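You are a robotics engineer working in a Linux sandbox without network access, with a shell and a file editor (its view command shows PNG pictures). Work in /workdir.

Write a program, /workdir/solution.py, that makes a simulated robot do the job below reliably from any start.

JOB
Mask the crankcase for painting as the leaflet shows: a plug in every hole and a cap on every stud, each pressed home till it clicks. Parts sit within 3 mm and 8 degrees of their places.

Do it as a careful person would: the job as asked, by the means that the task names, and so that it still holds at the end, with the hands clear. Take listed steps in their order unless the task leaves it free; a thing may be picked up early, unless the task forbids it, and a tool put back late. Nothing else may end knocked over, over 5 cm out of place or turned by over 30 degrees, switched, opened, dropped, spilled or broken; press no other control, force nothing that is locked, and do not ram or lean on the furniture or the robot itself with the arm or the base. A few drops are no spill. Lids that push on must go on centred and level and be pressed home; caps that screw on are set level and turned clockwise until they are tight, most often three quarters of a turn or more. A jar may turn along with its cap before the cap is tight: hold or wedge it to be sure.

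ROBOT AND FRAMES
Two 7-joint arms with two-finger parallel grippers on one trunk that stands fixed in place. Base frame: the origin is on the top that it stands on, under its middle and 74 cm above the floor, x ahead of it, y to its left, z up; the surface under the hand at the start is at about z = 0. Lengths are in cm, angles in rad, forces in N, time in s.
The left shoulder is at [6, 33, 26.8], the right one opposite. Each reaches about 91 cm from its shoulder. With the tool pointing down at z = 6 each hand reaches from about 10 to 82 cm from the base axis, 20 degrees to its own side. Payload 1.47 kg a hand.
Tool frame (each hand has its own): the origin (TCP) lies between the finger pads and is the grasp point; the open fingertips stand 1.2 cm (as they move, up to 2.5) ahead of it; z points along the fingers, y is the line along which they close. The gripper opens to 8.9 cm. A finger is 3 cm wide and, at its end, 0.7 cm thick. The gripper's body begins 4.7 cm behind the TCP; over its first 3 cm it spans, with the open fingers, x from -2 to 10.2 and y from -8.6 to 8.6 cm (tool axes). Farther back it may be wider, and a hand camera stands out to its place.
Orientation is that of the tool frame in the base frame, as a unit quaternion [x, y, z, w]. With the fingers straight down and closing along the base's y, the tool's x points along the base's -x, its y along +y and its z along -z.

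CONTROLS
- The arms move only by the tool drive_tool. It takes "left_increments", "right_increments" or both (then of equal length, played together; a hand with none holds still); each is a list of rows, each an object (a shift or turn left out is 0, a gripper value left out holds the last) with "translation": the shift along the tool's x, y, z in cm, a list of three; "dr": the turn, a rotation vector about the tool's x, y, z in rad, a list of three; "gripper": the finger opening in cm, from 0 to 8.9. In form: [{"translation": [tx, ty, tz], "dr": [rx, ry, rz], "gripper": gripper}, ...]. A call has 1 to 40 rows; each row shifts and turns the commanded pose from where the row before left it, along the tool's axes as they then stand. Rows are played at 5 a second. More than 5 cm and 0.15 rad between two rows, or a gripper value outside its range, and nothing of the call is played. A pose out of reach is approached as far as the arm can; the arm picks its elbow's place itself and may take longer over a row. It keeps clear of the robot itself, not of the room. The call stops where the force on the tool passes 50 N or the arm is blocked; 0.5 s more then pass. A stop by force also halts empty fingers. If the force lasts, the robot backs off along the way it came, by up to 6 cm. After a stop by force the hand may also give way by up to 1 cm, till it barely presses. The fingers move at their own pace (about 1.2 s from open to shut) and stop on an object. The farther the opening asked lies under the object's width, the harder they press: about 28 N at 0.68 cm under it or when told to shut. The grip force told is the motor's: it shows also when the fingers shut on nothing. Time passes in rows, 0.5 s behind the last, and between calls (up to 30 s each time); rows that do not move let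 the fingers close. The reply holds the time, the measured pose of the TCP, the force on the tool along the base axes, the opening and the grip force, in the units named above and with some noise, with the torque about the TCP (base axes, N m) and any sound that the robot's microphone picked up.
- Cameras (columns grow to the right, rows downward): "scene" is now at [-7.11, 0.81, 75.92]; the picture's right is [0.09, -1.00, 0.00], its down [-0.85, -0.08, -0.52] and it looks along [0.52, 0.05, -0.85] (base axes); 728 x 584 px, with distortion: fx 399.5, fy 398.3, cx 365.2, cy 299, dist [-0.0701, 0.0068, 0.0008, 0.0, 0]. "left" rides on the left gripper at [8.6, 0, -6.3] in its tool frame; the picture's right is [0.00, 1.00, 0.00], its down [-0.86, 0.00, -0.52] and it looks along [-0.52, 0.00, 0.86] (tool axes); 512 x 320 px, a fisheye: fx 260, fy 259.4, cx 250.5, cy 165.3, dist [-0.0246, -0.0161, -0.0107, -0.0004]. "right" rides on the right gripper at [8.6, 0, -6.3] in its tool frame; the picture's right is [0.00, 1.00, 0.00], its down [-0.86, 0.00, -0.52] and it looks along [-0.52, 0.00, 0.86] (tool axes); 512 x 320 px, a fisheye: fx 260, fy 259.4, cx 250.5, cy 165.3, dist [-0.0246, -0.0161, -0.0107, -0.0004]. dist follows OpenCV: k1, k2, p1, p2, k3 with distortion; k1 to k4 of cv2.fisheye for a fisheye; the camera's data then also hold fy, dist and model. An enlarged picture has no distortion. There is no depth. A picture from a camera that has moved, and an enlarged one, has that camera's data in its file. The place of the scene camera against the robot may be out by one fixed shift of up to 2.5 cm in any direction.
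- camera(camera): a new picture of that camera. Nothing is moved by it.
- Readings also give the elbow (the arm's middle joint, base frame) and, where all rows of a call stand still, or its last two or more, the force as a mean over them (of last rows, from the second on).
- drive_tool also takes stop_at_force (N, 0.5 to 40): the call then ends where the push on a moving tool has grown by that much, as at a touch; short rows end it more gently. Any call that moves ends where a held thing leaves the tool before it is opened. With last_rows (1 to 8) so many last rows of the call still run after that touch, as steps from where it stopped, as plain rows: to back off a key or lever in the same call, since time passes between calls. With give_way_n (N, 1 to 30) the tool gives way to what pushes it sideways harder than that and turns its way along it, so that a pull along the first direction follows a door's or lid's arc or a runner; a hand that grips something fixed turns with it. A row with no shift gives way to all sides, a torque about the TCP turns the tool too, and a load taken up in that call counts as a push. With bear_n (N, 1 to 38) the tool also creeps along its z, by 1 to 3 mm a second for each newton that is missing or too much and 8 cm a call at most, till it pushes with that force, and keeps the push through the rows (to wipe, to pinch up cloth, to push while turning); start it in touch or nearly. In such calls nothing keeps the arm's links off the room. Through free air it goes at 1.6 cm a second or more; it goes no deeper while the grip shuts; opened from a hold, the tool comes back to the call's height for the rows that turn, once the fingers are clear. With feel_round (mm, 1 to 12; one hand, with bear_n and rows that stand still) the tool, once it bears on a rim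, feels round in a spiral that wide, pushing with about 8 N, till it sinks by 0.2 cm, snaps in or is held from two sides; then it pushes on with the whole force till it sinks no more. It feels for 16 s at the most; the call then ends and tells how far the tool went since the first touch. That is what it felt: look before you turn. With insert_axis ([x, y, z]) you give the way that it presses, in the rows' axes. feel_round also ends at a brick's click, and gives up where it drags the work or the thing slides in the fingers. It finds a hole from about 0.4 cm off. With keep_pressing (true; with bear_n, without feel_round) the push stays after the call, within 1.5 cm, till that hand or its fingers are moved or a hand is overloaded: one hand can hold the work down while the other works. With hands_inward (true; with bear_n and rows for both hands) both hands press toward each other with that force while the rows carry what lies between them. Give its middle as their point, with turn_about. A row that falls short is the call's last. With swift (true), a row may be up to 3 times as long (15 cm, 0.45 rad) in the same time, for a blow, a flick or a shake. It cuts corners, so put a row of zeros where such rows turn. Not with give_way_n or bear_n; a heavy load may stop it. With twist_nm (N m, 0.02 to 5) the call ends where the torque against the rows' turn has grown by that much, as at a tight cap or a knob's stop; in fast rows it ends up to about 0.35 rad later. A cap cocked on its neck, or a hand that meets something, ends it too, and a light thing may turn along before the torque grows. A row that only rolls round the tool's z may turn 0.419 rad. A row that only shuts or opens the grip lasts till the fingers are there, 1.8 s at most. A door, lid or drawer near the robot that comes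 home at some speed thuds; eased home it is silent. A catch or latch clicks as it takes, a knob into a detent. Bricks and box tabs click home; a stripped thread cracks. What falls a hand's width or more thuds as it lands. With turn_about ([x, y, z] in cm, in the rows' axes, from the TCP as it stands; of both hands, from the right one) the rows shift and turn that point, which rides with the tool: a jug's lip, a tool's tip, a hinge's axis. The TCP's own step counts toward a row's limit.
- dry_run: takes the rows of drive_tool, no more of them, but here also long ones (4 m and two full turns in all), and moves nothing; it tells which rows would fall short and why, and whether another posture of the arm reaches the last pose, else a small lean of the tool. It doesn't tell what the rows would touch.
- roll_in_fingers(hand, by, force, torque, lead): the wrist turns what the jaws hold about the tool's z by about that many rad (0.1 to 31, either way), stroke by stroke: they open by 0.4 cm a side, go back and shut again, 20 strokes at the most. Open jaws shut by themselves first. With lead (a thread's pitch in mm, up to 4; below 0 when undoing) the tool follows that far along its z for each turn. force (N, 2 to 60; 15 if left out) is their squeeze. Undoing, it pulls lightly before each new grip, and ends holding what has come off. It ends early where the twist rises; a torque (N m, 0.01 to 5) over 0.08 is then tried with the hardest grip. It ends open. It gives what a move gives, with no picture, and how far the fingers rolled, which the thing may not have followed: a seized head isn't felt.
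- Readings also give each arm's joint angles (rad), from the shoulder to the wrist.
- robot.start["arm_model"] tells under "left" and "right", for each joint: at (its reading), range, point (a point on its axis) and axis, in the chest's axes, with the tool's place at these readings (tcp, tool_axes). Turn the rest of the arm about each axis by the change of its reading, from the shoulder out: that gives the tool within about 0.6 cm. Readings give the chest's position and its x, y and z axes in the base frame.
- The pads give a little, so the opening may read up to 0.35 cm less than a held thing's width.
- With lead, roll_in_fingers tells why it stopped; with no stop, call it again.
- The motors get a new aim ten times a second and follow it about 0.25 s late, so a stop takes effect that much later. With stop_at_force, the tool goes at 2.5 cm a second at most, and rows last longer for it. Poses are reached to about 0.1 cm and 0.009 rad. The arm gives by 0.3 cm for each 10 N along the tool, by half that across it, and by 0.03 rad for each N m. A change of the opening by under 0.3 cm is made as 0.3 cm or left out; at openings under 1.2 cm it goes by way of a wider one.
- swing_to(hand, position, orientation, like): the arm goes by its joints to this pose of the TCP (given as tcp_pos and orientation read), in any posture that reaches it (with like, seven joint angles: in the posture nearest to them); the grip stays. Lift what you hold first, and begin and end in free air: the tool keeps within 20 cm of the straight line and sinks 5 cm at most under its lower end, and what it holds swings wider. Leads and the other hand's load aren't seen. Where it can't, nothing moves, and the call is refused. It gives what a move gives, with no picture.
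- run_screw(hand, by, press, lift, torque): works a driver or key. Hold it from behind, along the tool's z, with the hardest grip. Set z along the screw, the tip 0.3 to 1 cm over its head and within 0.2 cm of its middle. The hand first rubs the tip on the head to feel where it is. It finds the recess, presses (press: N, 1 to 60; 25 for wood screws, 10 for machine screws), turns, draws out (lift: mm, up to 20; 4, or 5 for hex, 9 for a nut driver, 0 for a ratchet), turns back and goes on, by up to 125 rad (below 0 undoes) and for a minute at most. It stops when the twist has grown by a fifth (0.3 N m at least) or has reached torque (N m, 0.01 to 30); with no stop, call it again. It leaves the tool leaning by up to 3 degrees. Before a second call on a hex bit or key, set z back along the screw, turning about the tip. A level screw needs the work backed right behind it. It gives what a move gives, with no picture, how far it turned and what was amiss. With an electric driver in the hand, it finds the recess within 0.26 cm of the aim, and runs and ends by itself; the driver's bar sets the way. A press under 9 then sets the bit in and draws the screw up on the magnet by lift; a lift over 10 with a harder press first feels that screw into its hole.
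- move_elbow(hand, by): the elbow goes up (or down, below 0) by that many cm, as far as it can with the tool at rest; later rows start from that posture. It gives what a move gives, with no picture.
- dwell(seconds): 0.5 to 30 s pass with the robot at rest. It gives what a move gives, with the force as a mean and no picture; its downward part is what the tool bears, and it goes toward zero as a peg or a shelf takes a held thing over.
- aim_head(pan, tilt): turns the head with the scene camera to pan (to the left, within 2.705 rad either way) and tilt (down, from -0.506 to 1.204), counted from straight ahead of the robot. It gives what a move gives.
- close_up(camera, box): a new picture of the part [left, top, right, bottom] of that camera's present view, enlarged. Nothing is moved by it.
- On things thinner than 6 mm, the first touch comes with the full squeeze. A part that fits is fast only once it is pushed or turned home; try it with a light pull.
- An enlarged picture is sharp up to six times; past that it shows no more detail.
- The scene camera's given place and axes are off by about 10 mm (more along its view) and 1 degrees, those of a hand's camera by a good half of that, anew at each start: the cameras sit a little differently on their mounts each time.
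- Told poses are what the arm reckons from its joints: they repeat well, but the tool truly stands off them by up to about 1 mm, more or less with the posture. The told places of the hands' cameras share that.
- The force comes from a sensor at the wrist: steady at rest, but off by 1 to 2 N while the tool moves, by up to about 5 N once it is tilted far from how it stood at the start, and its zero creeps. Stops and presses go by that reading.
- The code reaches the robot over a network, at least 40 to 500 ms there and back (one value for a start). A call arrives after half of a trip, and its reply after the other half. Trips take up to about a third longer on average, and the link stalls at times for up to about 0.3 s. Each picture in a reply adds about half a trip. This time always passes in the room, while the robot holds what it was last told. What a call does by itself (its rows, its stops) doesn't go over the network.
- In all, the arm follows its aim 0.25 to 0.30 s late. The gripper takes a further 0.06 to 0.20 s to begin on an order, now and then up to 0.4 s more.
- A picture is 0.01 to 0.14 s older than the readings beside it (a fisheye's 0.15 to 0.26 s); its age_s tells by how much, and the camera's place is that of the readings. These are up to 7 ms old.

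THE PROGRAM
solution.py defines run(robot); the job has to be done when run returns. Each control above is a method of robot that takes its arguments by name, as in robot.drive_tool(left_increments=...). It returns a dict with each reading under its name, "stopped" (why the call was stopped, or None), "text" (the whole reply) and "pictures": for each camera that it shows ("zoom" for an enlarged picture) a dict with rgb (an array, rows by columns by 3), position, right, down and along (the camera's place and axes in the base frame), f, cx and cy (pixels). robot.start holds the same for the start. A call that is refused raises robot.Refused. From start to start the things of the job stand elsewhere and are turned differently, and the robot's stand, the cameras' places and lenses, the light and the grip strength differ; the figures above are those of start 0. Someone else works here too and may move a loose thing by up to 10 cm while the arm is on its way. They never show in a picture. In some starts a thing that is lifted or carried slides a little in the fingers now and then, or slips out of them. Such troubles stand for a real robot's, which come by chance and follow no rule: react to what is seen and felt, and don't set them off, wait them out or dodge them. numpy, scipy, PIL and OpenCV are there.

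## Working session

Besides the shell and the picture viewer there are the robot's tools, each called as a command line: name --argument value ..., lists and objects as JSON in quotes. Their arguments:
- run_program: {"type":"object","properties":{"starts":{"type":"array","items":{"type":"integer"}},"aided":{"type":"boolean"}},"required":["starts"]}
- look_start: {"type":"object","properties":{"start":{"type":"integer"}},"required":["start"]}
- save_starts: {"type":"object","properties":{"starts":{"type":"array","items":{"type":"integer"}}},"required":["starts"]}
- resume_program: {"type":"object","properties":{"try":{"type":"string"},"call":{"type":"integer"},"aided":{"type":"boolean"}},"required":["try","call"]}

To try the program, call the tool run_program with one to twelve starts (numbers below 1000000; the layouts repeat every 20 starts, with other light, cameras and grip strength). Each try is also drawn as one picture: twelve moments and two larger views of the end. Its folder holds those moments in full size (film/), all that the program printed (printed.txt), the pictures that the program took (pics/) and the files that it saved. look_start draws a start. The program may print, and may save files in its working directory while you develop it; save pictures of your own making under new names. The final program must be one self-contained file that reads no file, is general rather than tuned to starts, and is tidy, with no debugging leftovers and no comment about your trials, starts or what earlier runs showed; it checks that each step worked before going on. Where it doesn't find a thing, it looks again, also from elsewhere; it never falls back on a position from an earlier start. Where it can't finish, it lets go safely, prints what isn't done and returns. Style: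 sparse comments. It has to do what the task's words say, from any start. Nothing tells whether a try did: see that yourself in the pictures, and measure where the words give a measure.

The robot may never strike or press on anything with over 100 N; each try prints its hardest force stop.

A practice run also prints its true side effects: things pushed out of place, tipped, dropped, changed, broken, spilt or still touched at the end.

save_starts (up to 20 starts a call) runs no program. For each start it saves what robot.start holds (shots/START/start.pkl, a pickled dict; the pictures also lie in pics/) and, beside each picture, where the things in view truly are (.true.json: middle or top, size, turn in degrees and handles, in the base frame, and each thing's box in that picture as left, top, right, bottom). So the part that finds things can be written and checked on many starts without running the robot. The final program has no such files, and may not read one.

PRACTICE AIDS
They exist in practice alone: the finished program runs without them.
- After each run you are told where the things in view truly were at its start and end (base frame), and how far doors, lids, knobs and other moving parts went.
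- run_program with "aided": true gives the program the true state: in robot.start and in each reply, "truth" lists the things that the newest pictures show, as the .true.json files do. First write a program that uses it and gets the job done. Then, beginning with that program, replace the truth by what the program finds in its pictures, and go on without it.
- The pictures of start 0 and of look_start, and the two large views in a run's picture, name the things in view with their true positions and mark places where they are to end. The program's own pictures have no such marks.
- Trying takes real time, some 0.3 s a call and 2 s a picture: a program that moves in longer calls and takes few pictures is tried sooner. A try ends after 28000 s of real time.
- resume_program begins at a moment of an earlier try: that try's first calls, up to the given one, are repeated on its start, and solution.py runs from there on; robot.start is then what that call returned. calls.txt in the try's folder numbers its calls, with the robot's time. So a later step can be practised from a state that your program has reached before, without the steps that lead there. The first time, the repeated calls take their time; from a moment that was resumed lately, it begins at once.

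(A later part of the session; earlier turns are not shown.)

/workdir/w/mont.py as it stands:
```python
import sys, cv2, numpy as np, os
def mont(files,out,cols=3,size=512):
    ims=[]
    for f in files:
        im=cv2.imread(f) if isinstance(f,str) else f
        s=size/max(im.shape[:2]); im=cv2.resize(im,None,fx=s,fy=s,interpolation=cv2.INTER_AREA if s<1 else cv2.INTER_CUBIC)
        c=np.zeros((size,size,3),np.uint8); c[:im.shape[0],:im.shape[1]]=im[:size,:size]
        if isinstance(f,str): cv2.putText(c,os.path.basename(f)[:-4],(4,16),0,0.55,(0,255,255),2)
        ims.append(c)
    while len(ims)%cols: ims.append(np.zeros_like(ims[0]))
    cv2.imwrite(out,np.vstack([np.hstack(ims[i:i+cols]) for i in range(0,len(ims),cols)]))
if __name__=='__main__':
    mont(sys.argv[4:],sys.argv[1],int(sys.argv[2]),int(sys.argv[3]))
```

View /workdir/w/m.png

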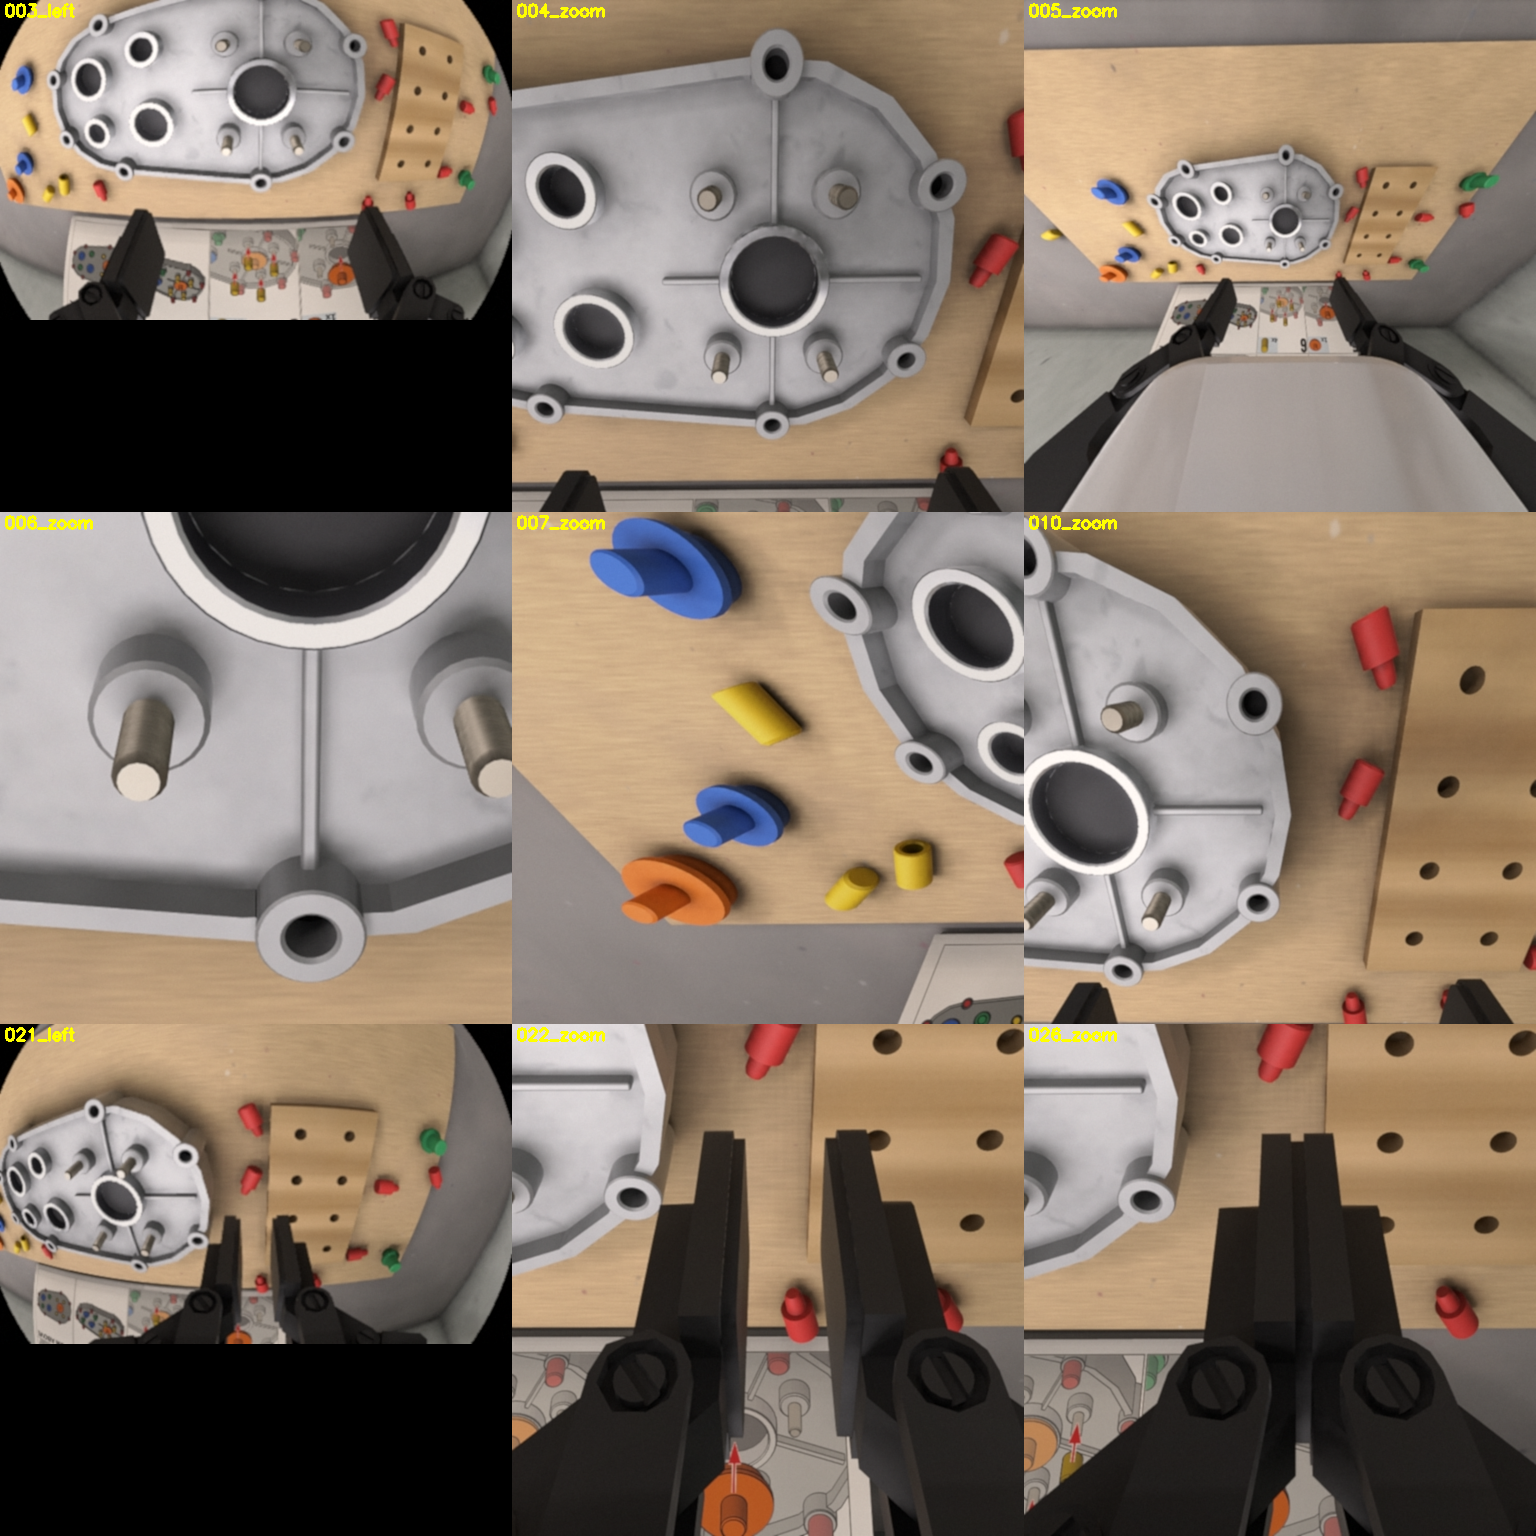

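```bash
cd /workdir; python3 - <<'E'
import pickle, numpy as np
from scipy.spatial.transform import Rotation as Rot
np.set_printoptions(precision=4,suppress=True,linewidth=200)
for s in range(0,20,2):
    d=pickle.load(open(f'shots/{s}/start.pkl','rb'))
    for h in('left','right'):
        p=np.array(d[h+'_tcp_pos']);R=Rot.from_quat(d[h+'_orientation']).as_matrix();c=d['pictures'][h]
        m=d['arm_model'][h]
        p2=np.array(m['tcp'])+d['chest position'];R2=np.array(m['tool_axes']).T
        print(s,h,R.T@(c['position']-p),R.T@c['along'],R2.T@(c['position']-p2),R2.T@c['along'],c['cx'],c['cy'],c['fy'])
E
cat > solution.py <<'E'
import numpy as np, time, pickle, os, inspect
from scipy.spatial.transform import Rotation as Rot
np.set_printoptions(precision=4,suppress=True,linewidth=200)
DOWN=np.array([[-1,0,0],[0,1,0],[0,0,-1.]])
def pose(r,h): return np.array(r[h+'_tcp_pos']),Rot.from_quat(r[h+'_orientation']).as_matrix()
def rows(p,R,q,S,step=4.,turn=.14):
    rv=Rot.from_matrix(R.T@S).as_rotvec()
    n=int(max(1,np.ceil(np.linalg.norm(q-p)/step),np.ceil(np.linalg.norm(rv)/turn)))
    out=[]
    for i in range(n):
        Ri=R@Rot.from_rotvec(rv*i/n).as_matrix()
        out.append(dict(translation=(Ri.T@(q-p)/n).tolist(),dr=(rv/n).tolist()))
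    return out
def run(robot):
    st={'r':robot.start}
    cmd={h:pose(robot.start,h) for h in('left','right')}
    log=[]
    def show(tag,r,h):
        p,R=pose(r,h); q,S=cmd[h]
        print(tag,h,r['clock'],p-q,Rot.from_matrix(R@S.T).as_rotvec().round(4),r['stopped'],r[h+'_joint angles'],r[h+'_grip_width'],r[h+'_ft_force'])
    def go(h,q,S,g=None,dw=1,**k):
        p,R=cmd[h]; q=np.array(q,float)
        rw=rows(p,R,q,S)
        if g is not None: rw[0]['gripper']=g
        r=robot.drive_tool(**{h+'_increments':rw},**k); st['r']=r
        cmd[h]=(q,S); show('go',r,h)
        for i in range(dw):
            r=robot.dwell(seconds=1); st['r']=r; show('   dwell',r,h)
        return r
    def snap(c,box=None):
        r=robot.camera(camera=c) if box is None else robot.close_up(camera=c,box=box)
        log.append((c,box,st['r'],r))
        return r
    Z=lambda a:Rot.from_euler('z',a,degrees=True).as_matrix()
    Y=lambda a:Rot.from_euler('y',a,degrees=True).as_matrix()
    go('right',[30,-40,28],DOWN,dw=3)
    go('left',[36,-2,16],DOWN,dw=4)
    for i in range(4): go('left',[36+0.03*(i+1),-2,16],DOWN,dw=1)
    go('left',[36,-2,16],DOWN,dw=1)
    # crankcase views
    def view(t,yaw,tilt,dist):
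        S=Z(yaw)@Y(tilt)@DOWN
        al=S@np.array([-0.5159,0,0.8566])
        c=np.array(t)-al*dist
        go('left',c-S@np.array([8.6,0,-6.3]),S)
    for yaw,tilt in((0,31),(0,10),(45,20),(90,20),(135,25),(-30,20)):
        for t in([35,0,4],[35,-10,4]):
            view(t,yaw,tilt,19)
            snap('left',[150,65,350,265])
    view([35,16,2],0,25,24); snap('left',[150,65,350,265])
    view([35,16,2],60,25,24); snap('left',[150,65,350,265])
    # gripper from the scene camera
    for g in (1.4,3.0):
        go('left',[25,0,32],Y(-58)@DOWN,g=g,dw=2); snap('scene'); snap('scene',[240,150,500,410])
    go('left',[25,0,25],Z(-90)@Y(-90)@Z(0)@DOWN,g=1.4,dw=2); snap('scene'); snap('scene',[100,150,420,410])
    go('left',[25,0,25],Z(-90)@Y(-90)@Z(-60)@DOWN,g=1.4,dw=2); snap('scene'); snap('scene',[100,150,420,410])
    pickle.dump(log,open('log.pkl','wb'))
E
```

```text
0 left [ 8.5802 -0.0357 -6.36  ] [-0.516  -0.0001  0.8566] [ 8.5716 -0.0888 -6.3283] [-0.5162  0.0009  0.8565] 250.5 165.3 259.4
0 right [ 8.59 -0.01 -6.47] [-0.5161  0.0012  0.8565] [ 8.58   -0.0476 -6.46  ] [-0.5161  0.001   0.8565] 250.5 165.3 259.4
2 left [ 8.5401 -0.0329 -6.34  ] [-0.5161 -0.0005  0.8566] [ 8.5513 -0.0112 -6.2983] [-0.5163  0.      0.8565] 250.5 165.3 259.4
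2 right [ 8.5971  0.0172 -6.4472] [-0.5159  0.0003  0.8566] [ 8.5916  0.0448 -6.4112] [-0.5165  0.0001  0.8563] 250.5 165.3 259.4
4 left [ 8.56 -0.03 -6.34] [-0.5179  0.0014  0.8555] [ 8.5919 -0.0498 -6.3474] [-0.5182  0.0014  0.8553] 250.5 165.3 259.4
4 right [ 8.59    0.0072 -6.46  ] [-0.5187  0.0006  0.855 ] [ 8.5868  0.0071 -6.4543] [-0.5183  0.001   0.8553] 250.5 165.3 259.4
6 left [ 8.6602 -0.0727 -6.33  ] [-0.5188 -0.0013  0.8549] [ 8.6481 -0.0504 -6.3326] [-0.5185 -0.0012  0.8551] 250.5 165.3 259.4
6 right [ 8.63 -0.04 -6.47] [-0.5183 -0.0008  0.8552] [ 8.5981 -0.0061 -6.4726] [-0.518  -0.0011  0.8554] 250.5 165.3 259.4
8 left [ 8.65 -0.01 -6.35] [-0.517   0.0003  0.8561] [ 8.6738  0.0211 -6.3348] [-0.5175  0.0003  0.8558] 250.5 165.3 259.4
8 right [ 8.6228 -0.0187 -6.4428] [-0.5171 -0.0008  0.856 ] [ 8.6262  0.0073 -6.4193] [-0.5175  0.0001  0.8558] 250.5 165.3 259.4
10 left [ 8.6901 -0.0253 -6.3399] [-0.5175  0.002   0.8556] [ 8.6875 -0.0259 -6.3434] [-0.5172  0.0015  0.8558] 250.5 165.3 259.4
10 right [ 8.64   -0.0027 -6.46  ] [-0.5174  0.0014  0.8557] [ 8.6481 -0.0372 -6.4626] [-0.5171  0.0016  0.8559] 250.5 165.3 259.4
12 left [ 8.6899 -0.0674 -6.32  ] [-0.5174 -0.0008  0.8558] [ 8.7042 -0.0509 -6.3378] [-0.5166 -0.0012  0.8563] 250.5 165.3 259.4
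12 right [ 8.63 -0.04 -6.49] [-0.517  -0.0013  0.856 ] [ 8.6481  0.0019 -6.4826] [-0.5167 -0.0016  0.8562] 250.5 165.3 259.4
14 left [ 8.52  0.01 -6.34] [-0.5165 -0.0001  0.8563] [ 8.5513  0.0423 -6.3283] [-0.5167 -0.0003  0.8562] 250.5 165.3 259.4
14 right [ 8.59    0.0172 -6.47  ] [-0.5164 -0.0011  0.8563] [ 8.5819  0.0558 -6.4474] [-0.5167 -0.0003  0.8561] 250.5 165.3 259.4
16 left [ 8.5901  0.0428 -6.32  ] [-0.5168  0.0014  0.8561] [ 8.6075  0.0518 -6.3434] [-0.5165  0.0008  0.8563] 250.5 165.3 259.4
16 right [ 8.65    0.0571 -6.4701] [-0.5163  0.0009  0.8563] [ 8.6593  0.0498 -6.491 ] [-0.5162  0.0008  0.8564] 250.5 165.3 259.4
18 left [ 8.6099 -0.0772 -6.34  ] [-0.5161 -0.001   0.8565] [ 8.6137 -0.064  -6.3148] [-0.5166 -0.0012  0.8562] 250.5 165.3 259.4
18 right [ 8.5901 -0.0228 -6.46  ] [-0.5163 -0.0016  0.8563] [ 8.5813  0.0047 -6.4683] [-0.5165 -0.0008  0.8562] 250.5 165.3 259.4
```

run_program --starts '[1]'

```text
start 1: the program ran to its end; ended at 114 s after 81 calls; force stops 0; side effects: none; picture: runs/005_start1/film.png
truly, at the start (base frame, cm): small plug middle [31.8, 28.6, 1.9], turned 36.0 degrees; small plug middle [27.1, 9.9, 1.9], turned 24.0 degrees; small plug middle [41.3, 21.4, 1.9], turned 96.0 degrees; small plug middle [32.3, 9.7, 1.9], turned -24.0 degrees; small plug middle [32.8, 22.5, 1.9], turned 85.0 degrees; small plug middle [43.4, -19.4, 1.9], turned 3.0 degrees; small plug middle [45.2, 17.0, 1.9], turned -150.0 degrees; small plug middle [45.6, 10.9, 1.9], turned -166.0 degrees; medium plug middle [27.7, 26.1, 2.6], turned -45.0 degrees; medium plug middle [42.3, 26.1, 2.6], turned -132.0 degrees; large plug middle [28.5, -27.5, 2.6], turned -90.0 degrees; large plug middle [39.3, -32.1, 2.6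], turned -61.0 degrees; wide plug middle [44.1, -38.8, 2.6], turned 177.0 degrees; stud cap middle [34.2, -28.2, 2.0], turned -161.0 degrees; stud cap middle [35.5, -46.0, 0.8], turned -70.0 degrees; stud cap middle [42.6, -25.2, 2.0], turned 158.0 degrees
truly, at the end (base frame, cm): small plug middle [31.8, 28.6, 1.9], turned 36.0 degrees; small plug middle [27.1, 9.9, 1.9], turned 24.0 degrees; small plug middle [41.3, 21.4, 1.9], turned 96.0 degrees; small plug middle [32.3, 9.7, 1.9], turned -24.0 degrees; small plug middle [32.8, 22.5, 1.9], turned 85.0 degrees; small plug middle [43.4, -19.4, 1.9], turned 3.0 degrees; small plug middle [45.2, 17.0, 1.9], turned -150.0 degrees; small plug middle [45.6, 10.9, 1.9], turned -166.0 degrees; medium plug middle [27.7, 26.1, 2.6], turned -45.0 degrees; medium plug middle [42.3, 26.1, 2.6], turned -132.0 degrees; large plug middle [28.5, -27.5, 2.6], turned -90.0 degrees; large plug middle [39.3, -32.1, 2.6], turned -61.0 degrees; wide plug middle [44.1, -38.8, 2.6], turned 177.0 degrees; stud cap middle [34.2, -28.2, 2.0], turned -161.0 degrees; stud cap middle [35.5, -46.0, 0.8], turned -70.0 degrees; stud cap middle [42.6, -25.2, 2.0], turned 158.0 degrees
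086  0.08   -0.0207] [ 0.0007 -0.0007 -0.0063] None [0.515, 0.031, -0.124, 2.173, 0.166, 1.349, -2.827] 8.88 [0.5, 0.6, 0.2]
   dwell left 84.2 [ 0.0014  0.06   -0.0207] [ 0.0022 -0.0007 -0.0087] None [0.515, 0.031, -0.124, 2.171, 0.164, 1.349, -2.827] 8.88 [0.5, 0.4, 0.1]
go left 87.6 [ 0.0807 -0.0604  0.0393] [ 0.0024  0.0019 -0.0077] None [0.454, -0.271, -0.237, 2.524, 0.407, 1.056, -2.105] 8.88 [0.6, -0.2, 0.8]
   dwell left 89.2 [ 0.0807 -0.0504  0.0393] [ 0.0024  0.0019 -0.0077] None [0.454, -0.271, -0.237, 2.524, 0.407, 1.056, -2.105] 8.88 [0.4, -0.1, 0.6]
go left 92.8 [-0.02 -0.08  0.04] [ 0.0043 -0.0027  0.0047] None [0.48, -0.805, 0.873, 2.543, -0.483, 0.89, -1.609] 1.35 [-0.3, 0.0, 0.5]
   dwell left 94.5 [-0.01 -0.07  0.03] [0.0025 0.     0.0037] None [0.48, -0.806, 0.869, 2.545, -0.482, 0.888, -1.609] 1.35 [-0.1, 0.2, 0.2]
   dwell left 96.2 [-0.01 -0.07  0.03] [0.0025 0.     0.0037] None [0.48, -0.806, 0.869, 2.545, -0.482, 0.888, -1.609] 1.35 [-0.3, 0.2, 0.2]
go left 98.0 [-0.01 -0.07  0.03] [0.0025 0.     0.0037] None [0.48, -0.806, 0.871, 2.545, -0.482, 0.888, -1.609] 2.97 [-0.2, 0.4, 0.3]
   dwell left 99.7 [-0.01 -0.07  0.03] [0.0025 0.     0.0037] None [0.48, -0.806, 0.871, 2.545, -0.482, 0.888, -1.609] 2.97 [-0.4, 0.0, 0.2]
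   dwell left 101.4 [-0.01 -0.07  0.03] [0.0025 0.     0.0037] None [0.48, -0.806, 0.871, 2.545, -0.482, 0.888, -1.609] 2.97 [-0.2, 0.2, 0.1]
go left 104.3 [ 0.14 -0.2   5.13] [0.3307 0.3264 1.1455] stopped in row 5 (left hand): the arm was blocked (upper arm on something outside); the commanded pose is now the measured one [1.134, -0.766, 0.225, 2.817, -1.29, 0.707, -1.22] 1.35 [-0.8, 0.5, 0.9]
   dwell left 106.0 [ 0.13 -0.26  5.15] [0.3306 0.3242 1.1474] None [1.133, -0.763, 0.227, 2.815, -1.288, 0.707, -1.222] 1.35 [-0.3, 0.3, 1.1]
   dwell left 107.7 [ 0.13 -0.26  5.15] [0.3306 0.3242 1.1474] None [1.133, -0.763, 0.227, 2.815, -1.288, 0.707, -1.222] 1.35 [-0.4, 0.3, 0.9]
go left 109.6 [ 0.35 -0.08  4.96] [-0.1486  1.0252  1.2486] stopped in row 4 (left hand): the arm was blocked (upper arm on something outside); the commanded pose is now the measured one [1.15, -0.761, 0.204, 2.82, -1.302, 0.717, -1.461] 1.35 [-0.1, 0.5, 0.9]
   dwell left 111.4 [ 0.35 -0.09  4.97] [-0.1509  1.0247  1.2458] None [1.15, -0.761, 0.206, 2.819, -1.302, 0.717, -1.461] 1.35 [-0.2, 0.3, 0.8]
   dwell left 113.1 [ 0.35 -0.08  4.97] [-0.1509  1.0247  1.2458] None [1.15, -0.761, 0.206, 2.819, -1.302, 0.717, -1.461] 1.35 [-0.4, 0.6, 1.1]
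```

```bash
cd /workdir; d=$(ls -d runs/* | tail -1); cat $d/printed.txt; ls $d/pics/*.png | xargs -n1 basename | tr '\n' ' '
```

```text
go right 2.9 [0.02 0.   0.08] [0. 0. 0.] None [0.895, -1.208, -0.677, 2.485, -0.634, 1.733, -2.642] 8.88 [0.1, -0.2, 0.3]
   dwell right 4.5 [0.02 0.01 0.07] [0. 0. 0.] None [0.895, -1.208, -0.675, 2.487, -0.634, 1.733, -2.642] 8.88 [0.2, -0.1, 0.2]
   dwell right 6.2 [0.02 0.01 0.07] [0. 0. 0.] None [0.895, -1.208, -0.675, 2.487, -0.634, 1.733, -2.642] 8.88 [0.2, -0.2, -0.1]
   dwell right 7.9 [0.02 0.01 0.07] [0. 0. 0.] None [0.895, -1.208, -0.675, 2.487, -0.634, 1.733, -2.642] 8.88 [0.1, -0.1, 0.0]
go left 10.0 [ 0.   -0.05  0.09] [ 0.004 -0.002 -0.002] None [1.18, 0.056, -0.318, 2.182, 0.017, 0.908, -2.293] 8.88 [-0.1, 0.0, 0.1]
   dwell left 11.7 [-0.03  0.    0.04] [ 0.    -0.004 -0.004] None [1.18, 0.052, -0.318, 2.187, 0.017, 0.902, -2.295] 8.88 [-0.1, -0.1, 0.2]
   dwell left 13.4 [-0.03  0.    0.04] [ 0.    -0.004 -0.004] None [1.18, 0.052, -0.318, 2.187, 0.017, 0.902, -2.295] 8.88 [0.3, -0.3, 0.1]
   dwell left 15.0 [-0.03  0.    0.04] [ 0.    -0.004 -0.004] None [1.18, 0.052, -0.318, 2.187, 0.017, 0.902, -2.295] 8.88 [0.0, 0.1, 0.0]
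   dwell left 16.7 [-0.03  0.    0.04] [ 0.    -0.004 -0.004] None [1.18, 0.052, -0.318, 2.187, 0.017, 0.902, -2.295] 8.88 [0.2, -0.1, 0.0]
go left 17.6 [-0.06  0.    0.04] [ 0.    -0.004 -0.004] None [1.18, 0.052, -0.318, 2.187, 0.017, 0.902, -2.295] 8.88 [0.2, -0.1, 0.1]
   dwell left 19.3 [-0.06  0.    0.04] [ 0.    -0.004 -0.004] None [1.18, 0.052, -0.318, 2.187, 0.017, 0.902, -2.295] 8.88 [0.2, 0.0, -0.1]
go left 20.2 [ 0.01 -0.04  0.04] [ 0.    -0.004 -0.004] None [1.178, 0.056, -0.319, 2.183, 0.019, 0.904, -2.297] 8.88 [0.0, -0.1, -0.2]
   dwell left 21.9 [ 0.   -0.04  0.04] [ 0.    -0.004 -0.004] None [1.178, 0.056, -0.319, 2.183, 0.019, 0.904, -2.297] 8.88 [-0.1, 0.0, -0.1]
go left 22.8 [-0.03 -0.04  0.04] [ 0.    -0.004 -0.004] None [1.178, 0.056, -0.319, 2.183, 0.019, 0.904, -2.297] 8.88 [-0.1, 0.2, 0.0]
   dwell left 24.5 [-0.03 -0.04  0.04] [ 0.    -0.004 -0.004] None [1.178, 0.056, -0.319, 2.183, 0.019, 0.904, -2.297] 8.88 [0.0, -0.2, -0.5]
go left 25.4 [-0.06 -0.04  0.04] [ 0.    -0.004 -0.004] None [1.178, 0.056, -0.319, 2.183, 0.019, 0.904, -2.297] 8.88 [0.0, -0.1, 0.1]
   dwell left 27.1 [-0.06 -0.04  0.04] [ 0.    -0.004 -0.004] None [1.178, 0.056, -0.319, 2.183, 0.019, 0.904, -2.297] 8.88 [0.1, 0.1, -0.2]
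go left 27.9 [-0.04  0.01  0.03] [ 0.    -0.004 -0.004] None [1.178, 0.052, -0.318, 2.187, 0.017, 0.902, -2.293] 8.88 [-0.1, -0.4, -0.1]
   dwell left 29.6 [-0.03  0.01  0.03] [ 0.    -0.004 -0.004] None [1.178, 0.052, -0.318, 2.187, 0.017, 0.902, -2.295] 8.88 [-0.1, -0.3, -0.1]
go left 31.9 [-0.0273  0.1    -0.0997] [-0.0044 -0.0026 -0.0009] None [0.935, 0.461, -0.363, 1.744, 0.445, 1.457, -2.737] 8.88 [0.6, 0.5, 0.4]
   dwell left 33.6 [-0.0273  0.09   -0.0797] [-0.0049 -0.0026 -0.0028] None [0.937, 0.461, -0.363, 1.744, 0.445, 1.457, -2.737] 8.88 [0.5, 0.4, 0.5]
go left 35.4 [-0.0873  0.      0.0003] [-0.0011  0.0037 -0.0039] None [0.963, 0.679, -0.293, 1.395, 0.518, 1.552, -2.585] 8.88 [0.5, 0.3, -0.4]
   dwell left 37.0 [-0.0473  0.05   -0.0097] [-0.0025  0.0037 -0.0014] None [0.962, 0.679, -0.293, 1.395, 0.518, 1.552, -2.585] 8.88 [0.6, 0.7, -0.3]
go left 39.4 [ 0.0716 -0.13    0.1074] [-0.0018 -0.0003  0.0022] None [1.157, 0.122, -0.38, 2.149, 0.199, 1.014, -2.48] 8.88 [0.4, -0.1, 0.2]
   dwell left 41.1 [ 0.0616 -0.12    0.0874] [-0.0018 -0.0003  0.0022] None [1.157, 0.122, -0.38, 2.149, 0.199, 1.014, -2.48] 8.88 [0.3, 0.0, 0.3]
go left 43.5 [-0.0184  0.08    0.0274] [-0.0018 -0.0003  0.0022] None [1.216, 0.356, -0.339, 1.843, 0.286, 1.087, -2.398] 8.88 [0.3, 0.1, 0.3]
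   dwell left 45.1 [-0.0084  0.07    0.0374] [-0.0018 -0.0003  0.0022] None [1.216, 0.356, -0.339, 1.843, 0.286, 1.087, -2.398] 8.88 [0.3, -0.1, 0.1]
go left 48.1 [ 0.0063 -0.0737  0.055 ] [0.0008 0.0015 0.0017] None [1.093, 0.066, -0.445, 2.258, 0.471, 0.932, -2.012] 8.88 [0.3, 0.1, 0.3]
   dwell left 49.8 [ 0.0163 -0.0737  0.055 ] [0.0008 0.0015 0.0017] None [1.093, 0.065, -0.447, 2.258, 0.471, 0.932, -2.012] 8.88 [0.5, 0.1, 0.5]
go left 52.1 [-0.0237  0.0163  0.145 ] [0.0008 0.0015 0.0017] None [1.189, 0.274, -0.408, 2.009, 0.567, 0.962, -1.909] 8.88 [0.8, 0.4, 0.6]
   dwell left 53.8 [-0.0337  0.0263  0.115 ] [0.0008 0.0015 0.0017] None [1.189, 0.274, -0.408, 2.009, 0.567, 0.962, -1.909] 8.88 [0.8, 0.4, 0.3]
go left 56.0 [-0.01    0.0678  0.045 ] [-0.0019 -0.0039  0.0021] None [1.161, -0.164, -0.422, 2.571, 0.391, 0.513, -1.157] 8.88 [0.2, -0.1, 1.1]
   dwell left 57.7 [-0.03    0.0678  0.035 ] [-0.0019 -0.0021 -0.0039] None [1.162, -0.164, -0.426, 2.567, 0.393, 0.518, -1.164] 8.88 [0.2, -0.4, 0.8]
go left 59.2 [0.     0.0578 0.015 ] [ 0.0023 -0.0007 -0.0042] None [1.234, 0.082, -0.332, 2.316, 0.494, 0.522, -1.072] 8.88 [0.3, 0.0, 1.0]
   dwell left 60.9 [-0.01    0.0278  0.095 ] [-0.0019 -0.0021 -0.0039] None [1.234, 0.079, -0.33, 2.318, 0.496, 0.52, -1.072] 8.88 [0.2, 0.1, 0.7]
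go left 64.0 [ 0.0306 -0.0306  0.0412] [-0.0011 -0.0022 -0.0013] None [0.92, -0.257, -0.094, 2.787, -0.225, 0.176, 0.25] 8.88 [0.2, -0.3, 0.7]
   dwell left 65.7 [ 0.0306 -0.0406  0.0512] [-0.0011 -0.0022 -0.0013] None [0.92, -0.257, -0.094, 2.787, -0.225, 0.176, 0.25] 8.88 [0.2, -0.3, 0.9]
go left 68.0 [0.0006 0.0494 0.0212] [-0.0011 -0.0022 -0.0013] None [0.892, 0.003, 0.082, 2.503, -0.37, 0.218, 0.531] 8.88 [0.0, -0.2, 0.5]
   dwell left 69.7 [-0.0094  0.0494  0.0312] [-0.0011 -0.0022 -0.0013] None [0.892, 0.002, 0.082, 2.503, -0.37, 0.22, 0.531] 8.88 [0.1, -0.3, 0.4]
go left 75.0 [0.0336 0.0611 0.035 ] [0.003  0.0019 0.0013] None [0.756, 0.335, 0.037, 1.845, 0.082, 1.306, -2.906] 8.88 [0.2, 0.2, -0.2]
   dwell left 76.7 [0.0436 0.0611 0.035 ] [0.0033 0.0018 0.0032] None [0.756, 0.335, 0.037, 1.845, 0.082, 1.306, -2.904] 8.88 [0.2, 0.3, 0.2]
go left 78.3 [-0.0664  0.0611  0.045 ] [ 0.0042  0.0015 -0.0028] None [0.86, 0.585, 0.059, 1.466, 0.096, 1.421, -2.782] 8.88 [0.3, 0.4, -0.2]
   dwell left 80.0 [0.0136 0.0611 0.005 ] [ 0.0018  0.0002 -0.0026] None [0.859, 0.585, 0.059, 1.466, 0.096, 1.419, -2.784] 8.88 [0.8, 0.6, 0.0]
go left 82.5 [-0.0086  0.08   -0.0207] [ 0.0007 -0.0007 -0.0063] None [0.515, 0.031, -0.124, 2.173, 0.166, 1.349, -2.827] 8.88 [0.5, 0.6, 0.2]
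   dwell left 84.2 [ 0.0014  0.06   -0.0207] [ 0.0022 -0.0007 -0.0087] None [0.515, 0.031, -0.124, 2.171, 0.164, 1.349, -2.827] 8.88 [0.5, 0.4, 0.1]
go left 87.6 [ 0.0807 -0.0604  0.0393] [ 0.0024  0.0019 -0.0077] None [0.454, -0.271, -0.237, 2.524, 0.407, 1.056, -2.105] 8.88 [0.6, -0.2, 0.8]
   dwell left 89.2 [ 0.0807 -0.0504  0.0393] [ 0.0024  0.0019 -0.0077] None [0.454, -0.271, -0.237, 2.524, 0.407, 1.056, -2.105] 8.88 [0.4, -0.1, 0.6]
go left 92.8 [-0.02 -0.08  0.04] [ 0.0043 -0.0027  0.0047] None [0.48, -0.805, 0.873, 2.543, -0.483, 0.89, -1.609] 1.35 [-0.3, 0.0, 0.5]
   dwell left 94.5 [-0.01 -0.07  0.03] [0.0025 0.     0.0037] None [0.48, -0.806, 0.869, 2.545, -0.482, 0.888, -1.609] 1.35 [-0.1, 0.2, 0.2]
   dwell left 96.2 [-0.01 -0.07  0.03] [0.0025 0.     0.0037] None [0.48, -0.806, 0.869, 2.545, -0.482, 0.888, -1.609] 1.35 [-0.3, 0.2, 0.2]
go left 98.0 [-0.01 -0.07  0.03] [0.0025 0.     0.0037] None [0.48, -0.806, 0.871, 2.545, -0.482, 0.888, -1.609] 2.97 [-0.2, 0.4, 0.3]
   dwell left 99.7 [-0.01 -0.07  0.03] [0.0025 0.     0.0037] None [0.48, -0.806, 0.871, 2.545, -0.482, 0.888, -1.609] 2.97 [-0.4, 0.0, 0.2]
   dwell left 101.4 [-0.01 -0.07  0.03] [0.0025 0.     0.0037] None [0.48, -0.806, 0.871, 2.545, -0.482, 0.888, -1.609] 2.97 [-0.2, 0.2, 0.1]
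go left 104.3 [ 0.14 -0.2   5.13] [0.3307 0.3264 1.1455] stopped in row 5 (left hand): the arm was blocked (upper arm on something outside); the commanded pose is now the measured one [1.134, -0.766, 0.225, 2.817, -1.29, 0.707, -1.22] 1.35 [-0.8, 0.5, 0.9]
   dwell left 106.0 [ 0.13 -0.26  5.15] [0.3306 0.3242 1.1474] None [1.133, -0.763, 0.227, 2.815, -1.288, 0.707, -1.222] 1.35 [-0.3, 0.3, 1.1]
   dwell left 107.7 [ 0.13 -0.26  5.15] [0.3306 0.3242 1.1474] None [1.133, -0.763, 0.227, 2.815, -1.288, 0.707, -1.222] 1.35 [-0.4, 0.3, 0.9]
go left 109.6 [ 0.35 -0.08  4.96] [-0.1486  1.0252  1.2486] stopped in row 4 (left hand): the arm was blocked (upper arm on something outside); the commanded pose is now the measured one [1.15, -0.761, 0.204, 2.82, -1.302, 0.717, -1.461] 1.35 [-0.1, 0.5, 0.9]
   dwell left 111.4 [ 0.35 -0.09  4.97] [-0.1509  1.0247  1.2458] None [1.15, -0.761, 0.206, 2.819, -1.302, 0.717, -1.461] 1.35 [-0.2, 0.3, 0.8]
   dwell left 113.1 [ 0.35 -0.08  4.97] [-0.1509  1.0247  1.2458] None [1.15, -0.761, 0.206, 2.819, -1.302, 0.717, -1.461] 1.35 [-0.4, 0.6, 1.1]
000_left.png 000_right.png 000_scene.png 028_zoom.png 031_zoom.png 035_zoom.png 039_zoom.png 042_zoom.png 046_zoom.png 050_zoom.png 053_zoom.png 057_zoom.png 061_zoom.png 065_zoom.png 068_zoom.png 072_zoom.png 076_zoom.png 081_scene.png 082_zoom.png 086_scene.png 087_zoom.png 092_scene.png 093_zoom.png 097_scene.png 098_zoom.png 
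```

```bash
cd /workdir/runs/005_start1/pics; python3 /workdir/w/mont.py /workdir/w/m.png 3 600 081_scene.png 082_zoom.png 087_zoom.png 092_scene.png 093_zoom.png 097_scene.png; python3 /workdir/w/mont.py /workdir/w/m2.png 4 450 0{28,31,35,39,42,46,50,53,57,61,65,68}_zoom.png; tail -22 ../calls.txt
```

```text
60 89.2 s dwell
61 89.4 s close_up
62 92.8 s drive_tool
63 94.5 s dwell
64 96.2 s dwell
65 96.3 s camera
66 96.6 s close_up
67 98.0 s drive_tool
68 99.7 s dwell
69 101.4 s dwell
70 101.5 s camera
71 101.8 s close_up
72 104.3 s drive_tool
73 106.0 s dwell
74 107.7 s dwell
75 107.8 s camera
76 108.1 s close_up
77 109.6 s drive_tool
78 111.4 s dwell
79 113.1 s dwell
80 113.2 s camera
81 113.5 s close_up
```

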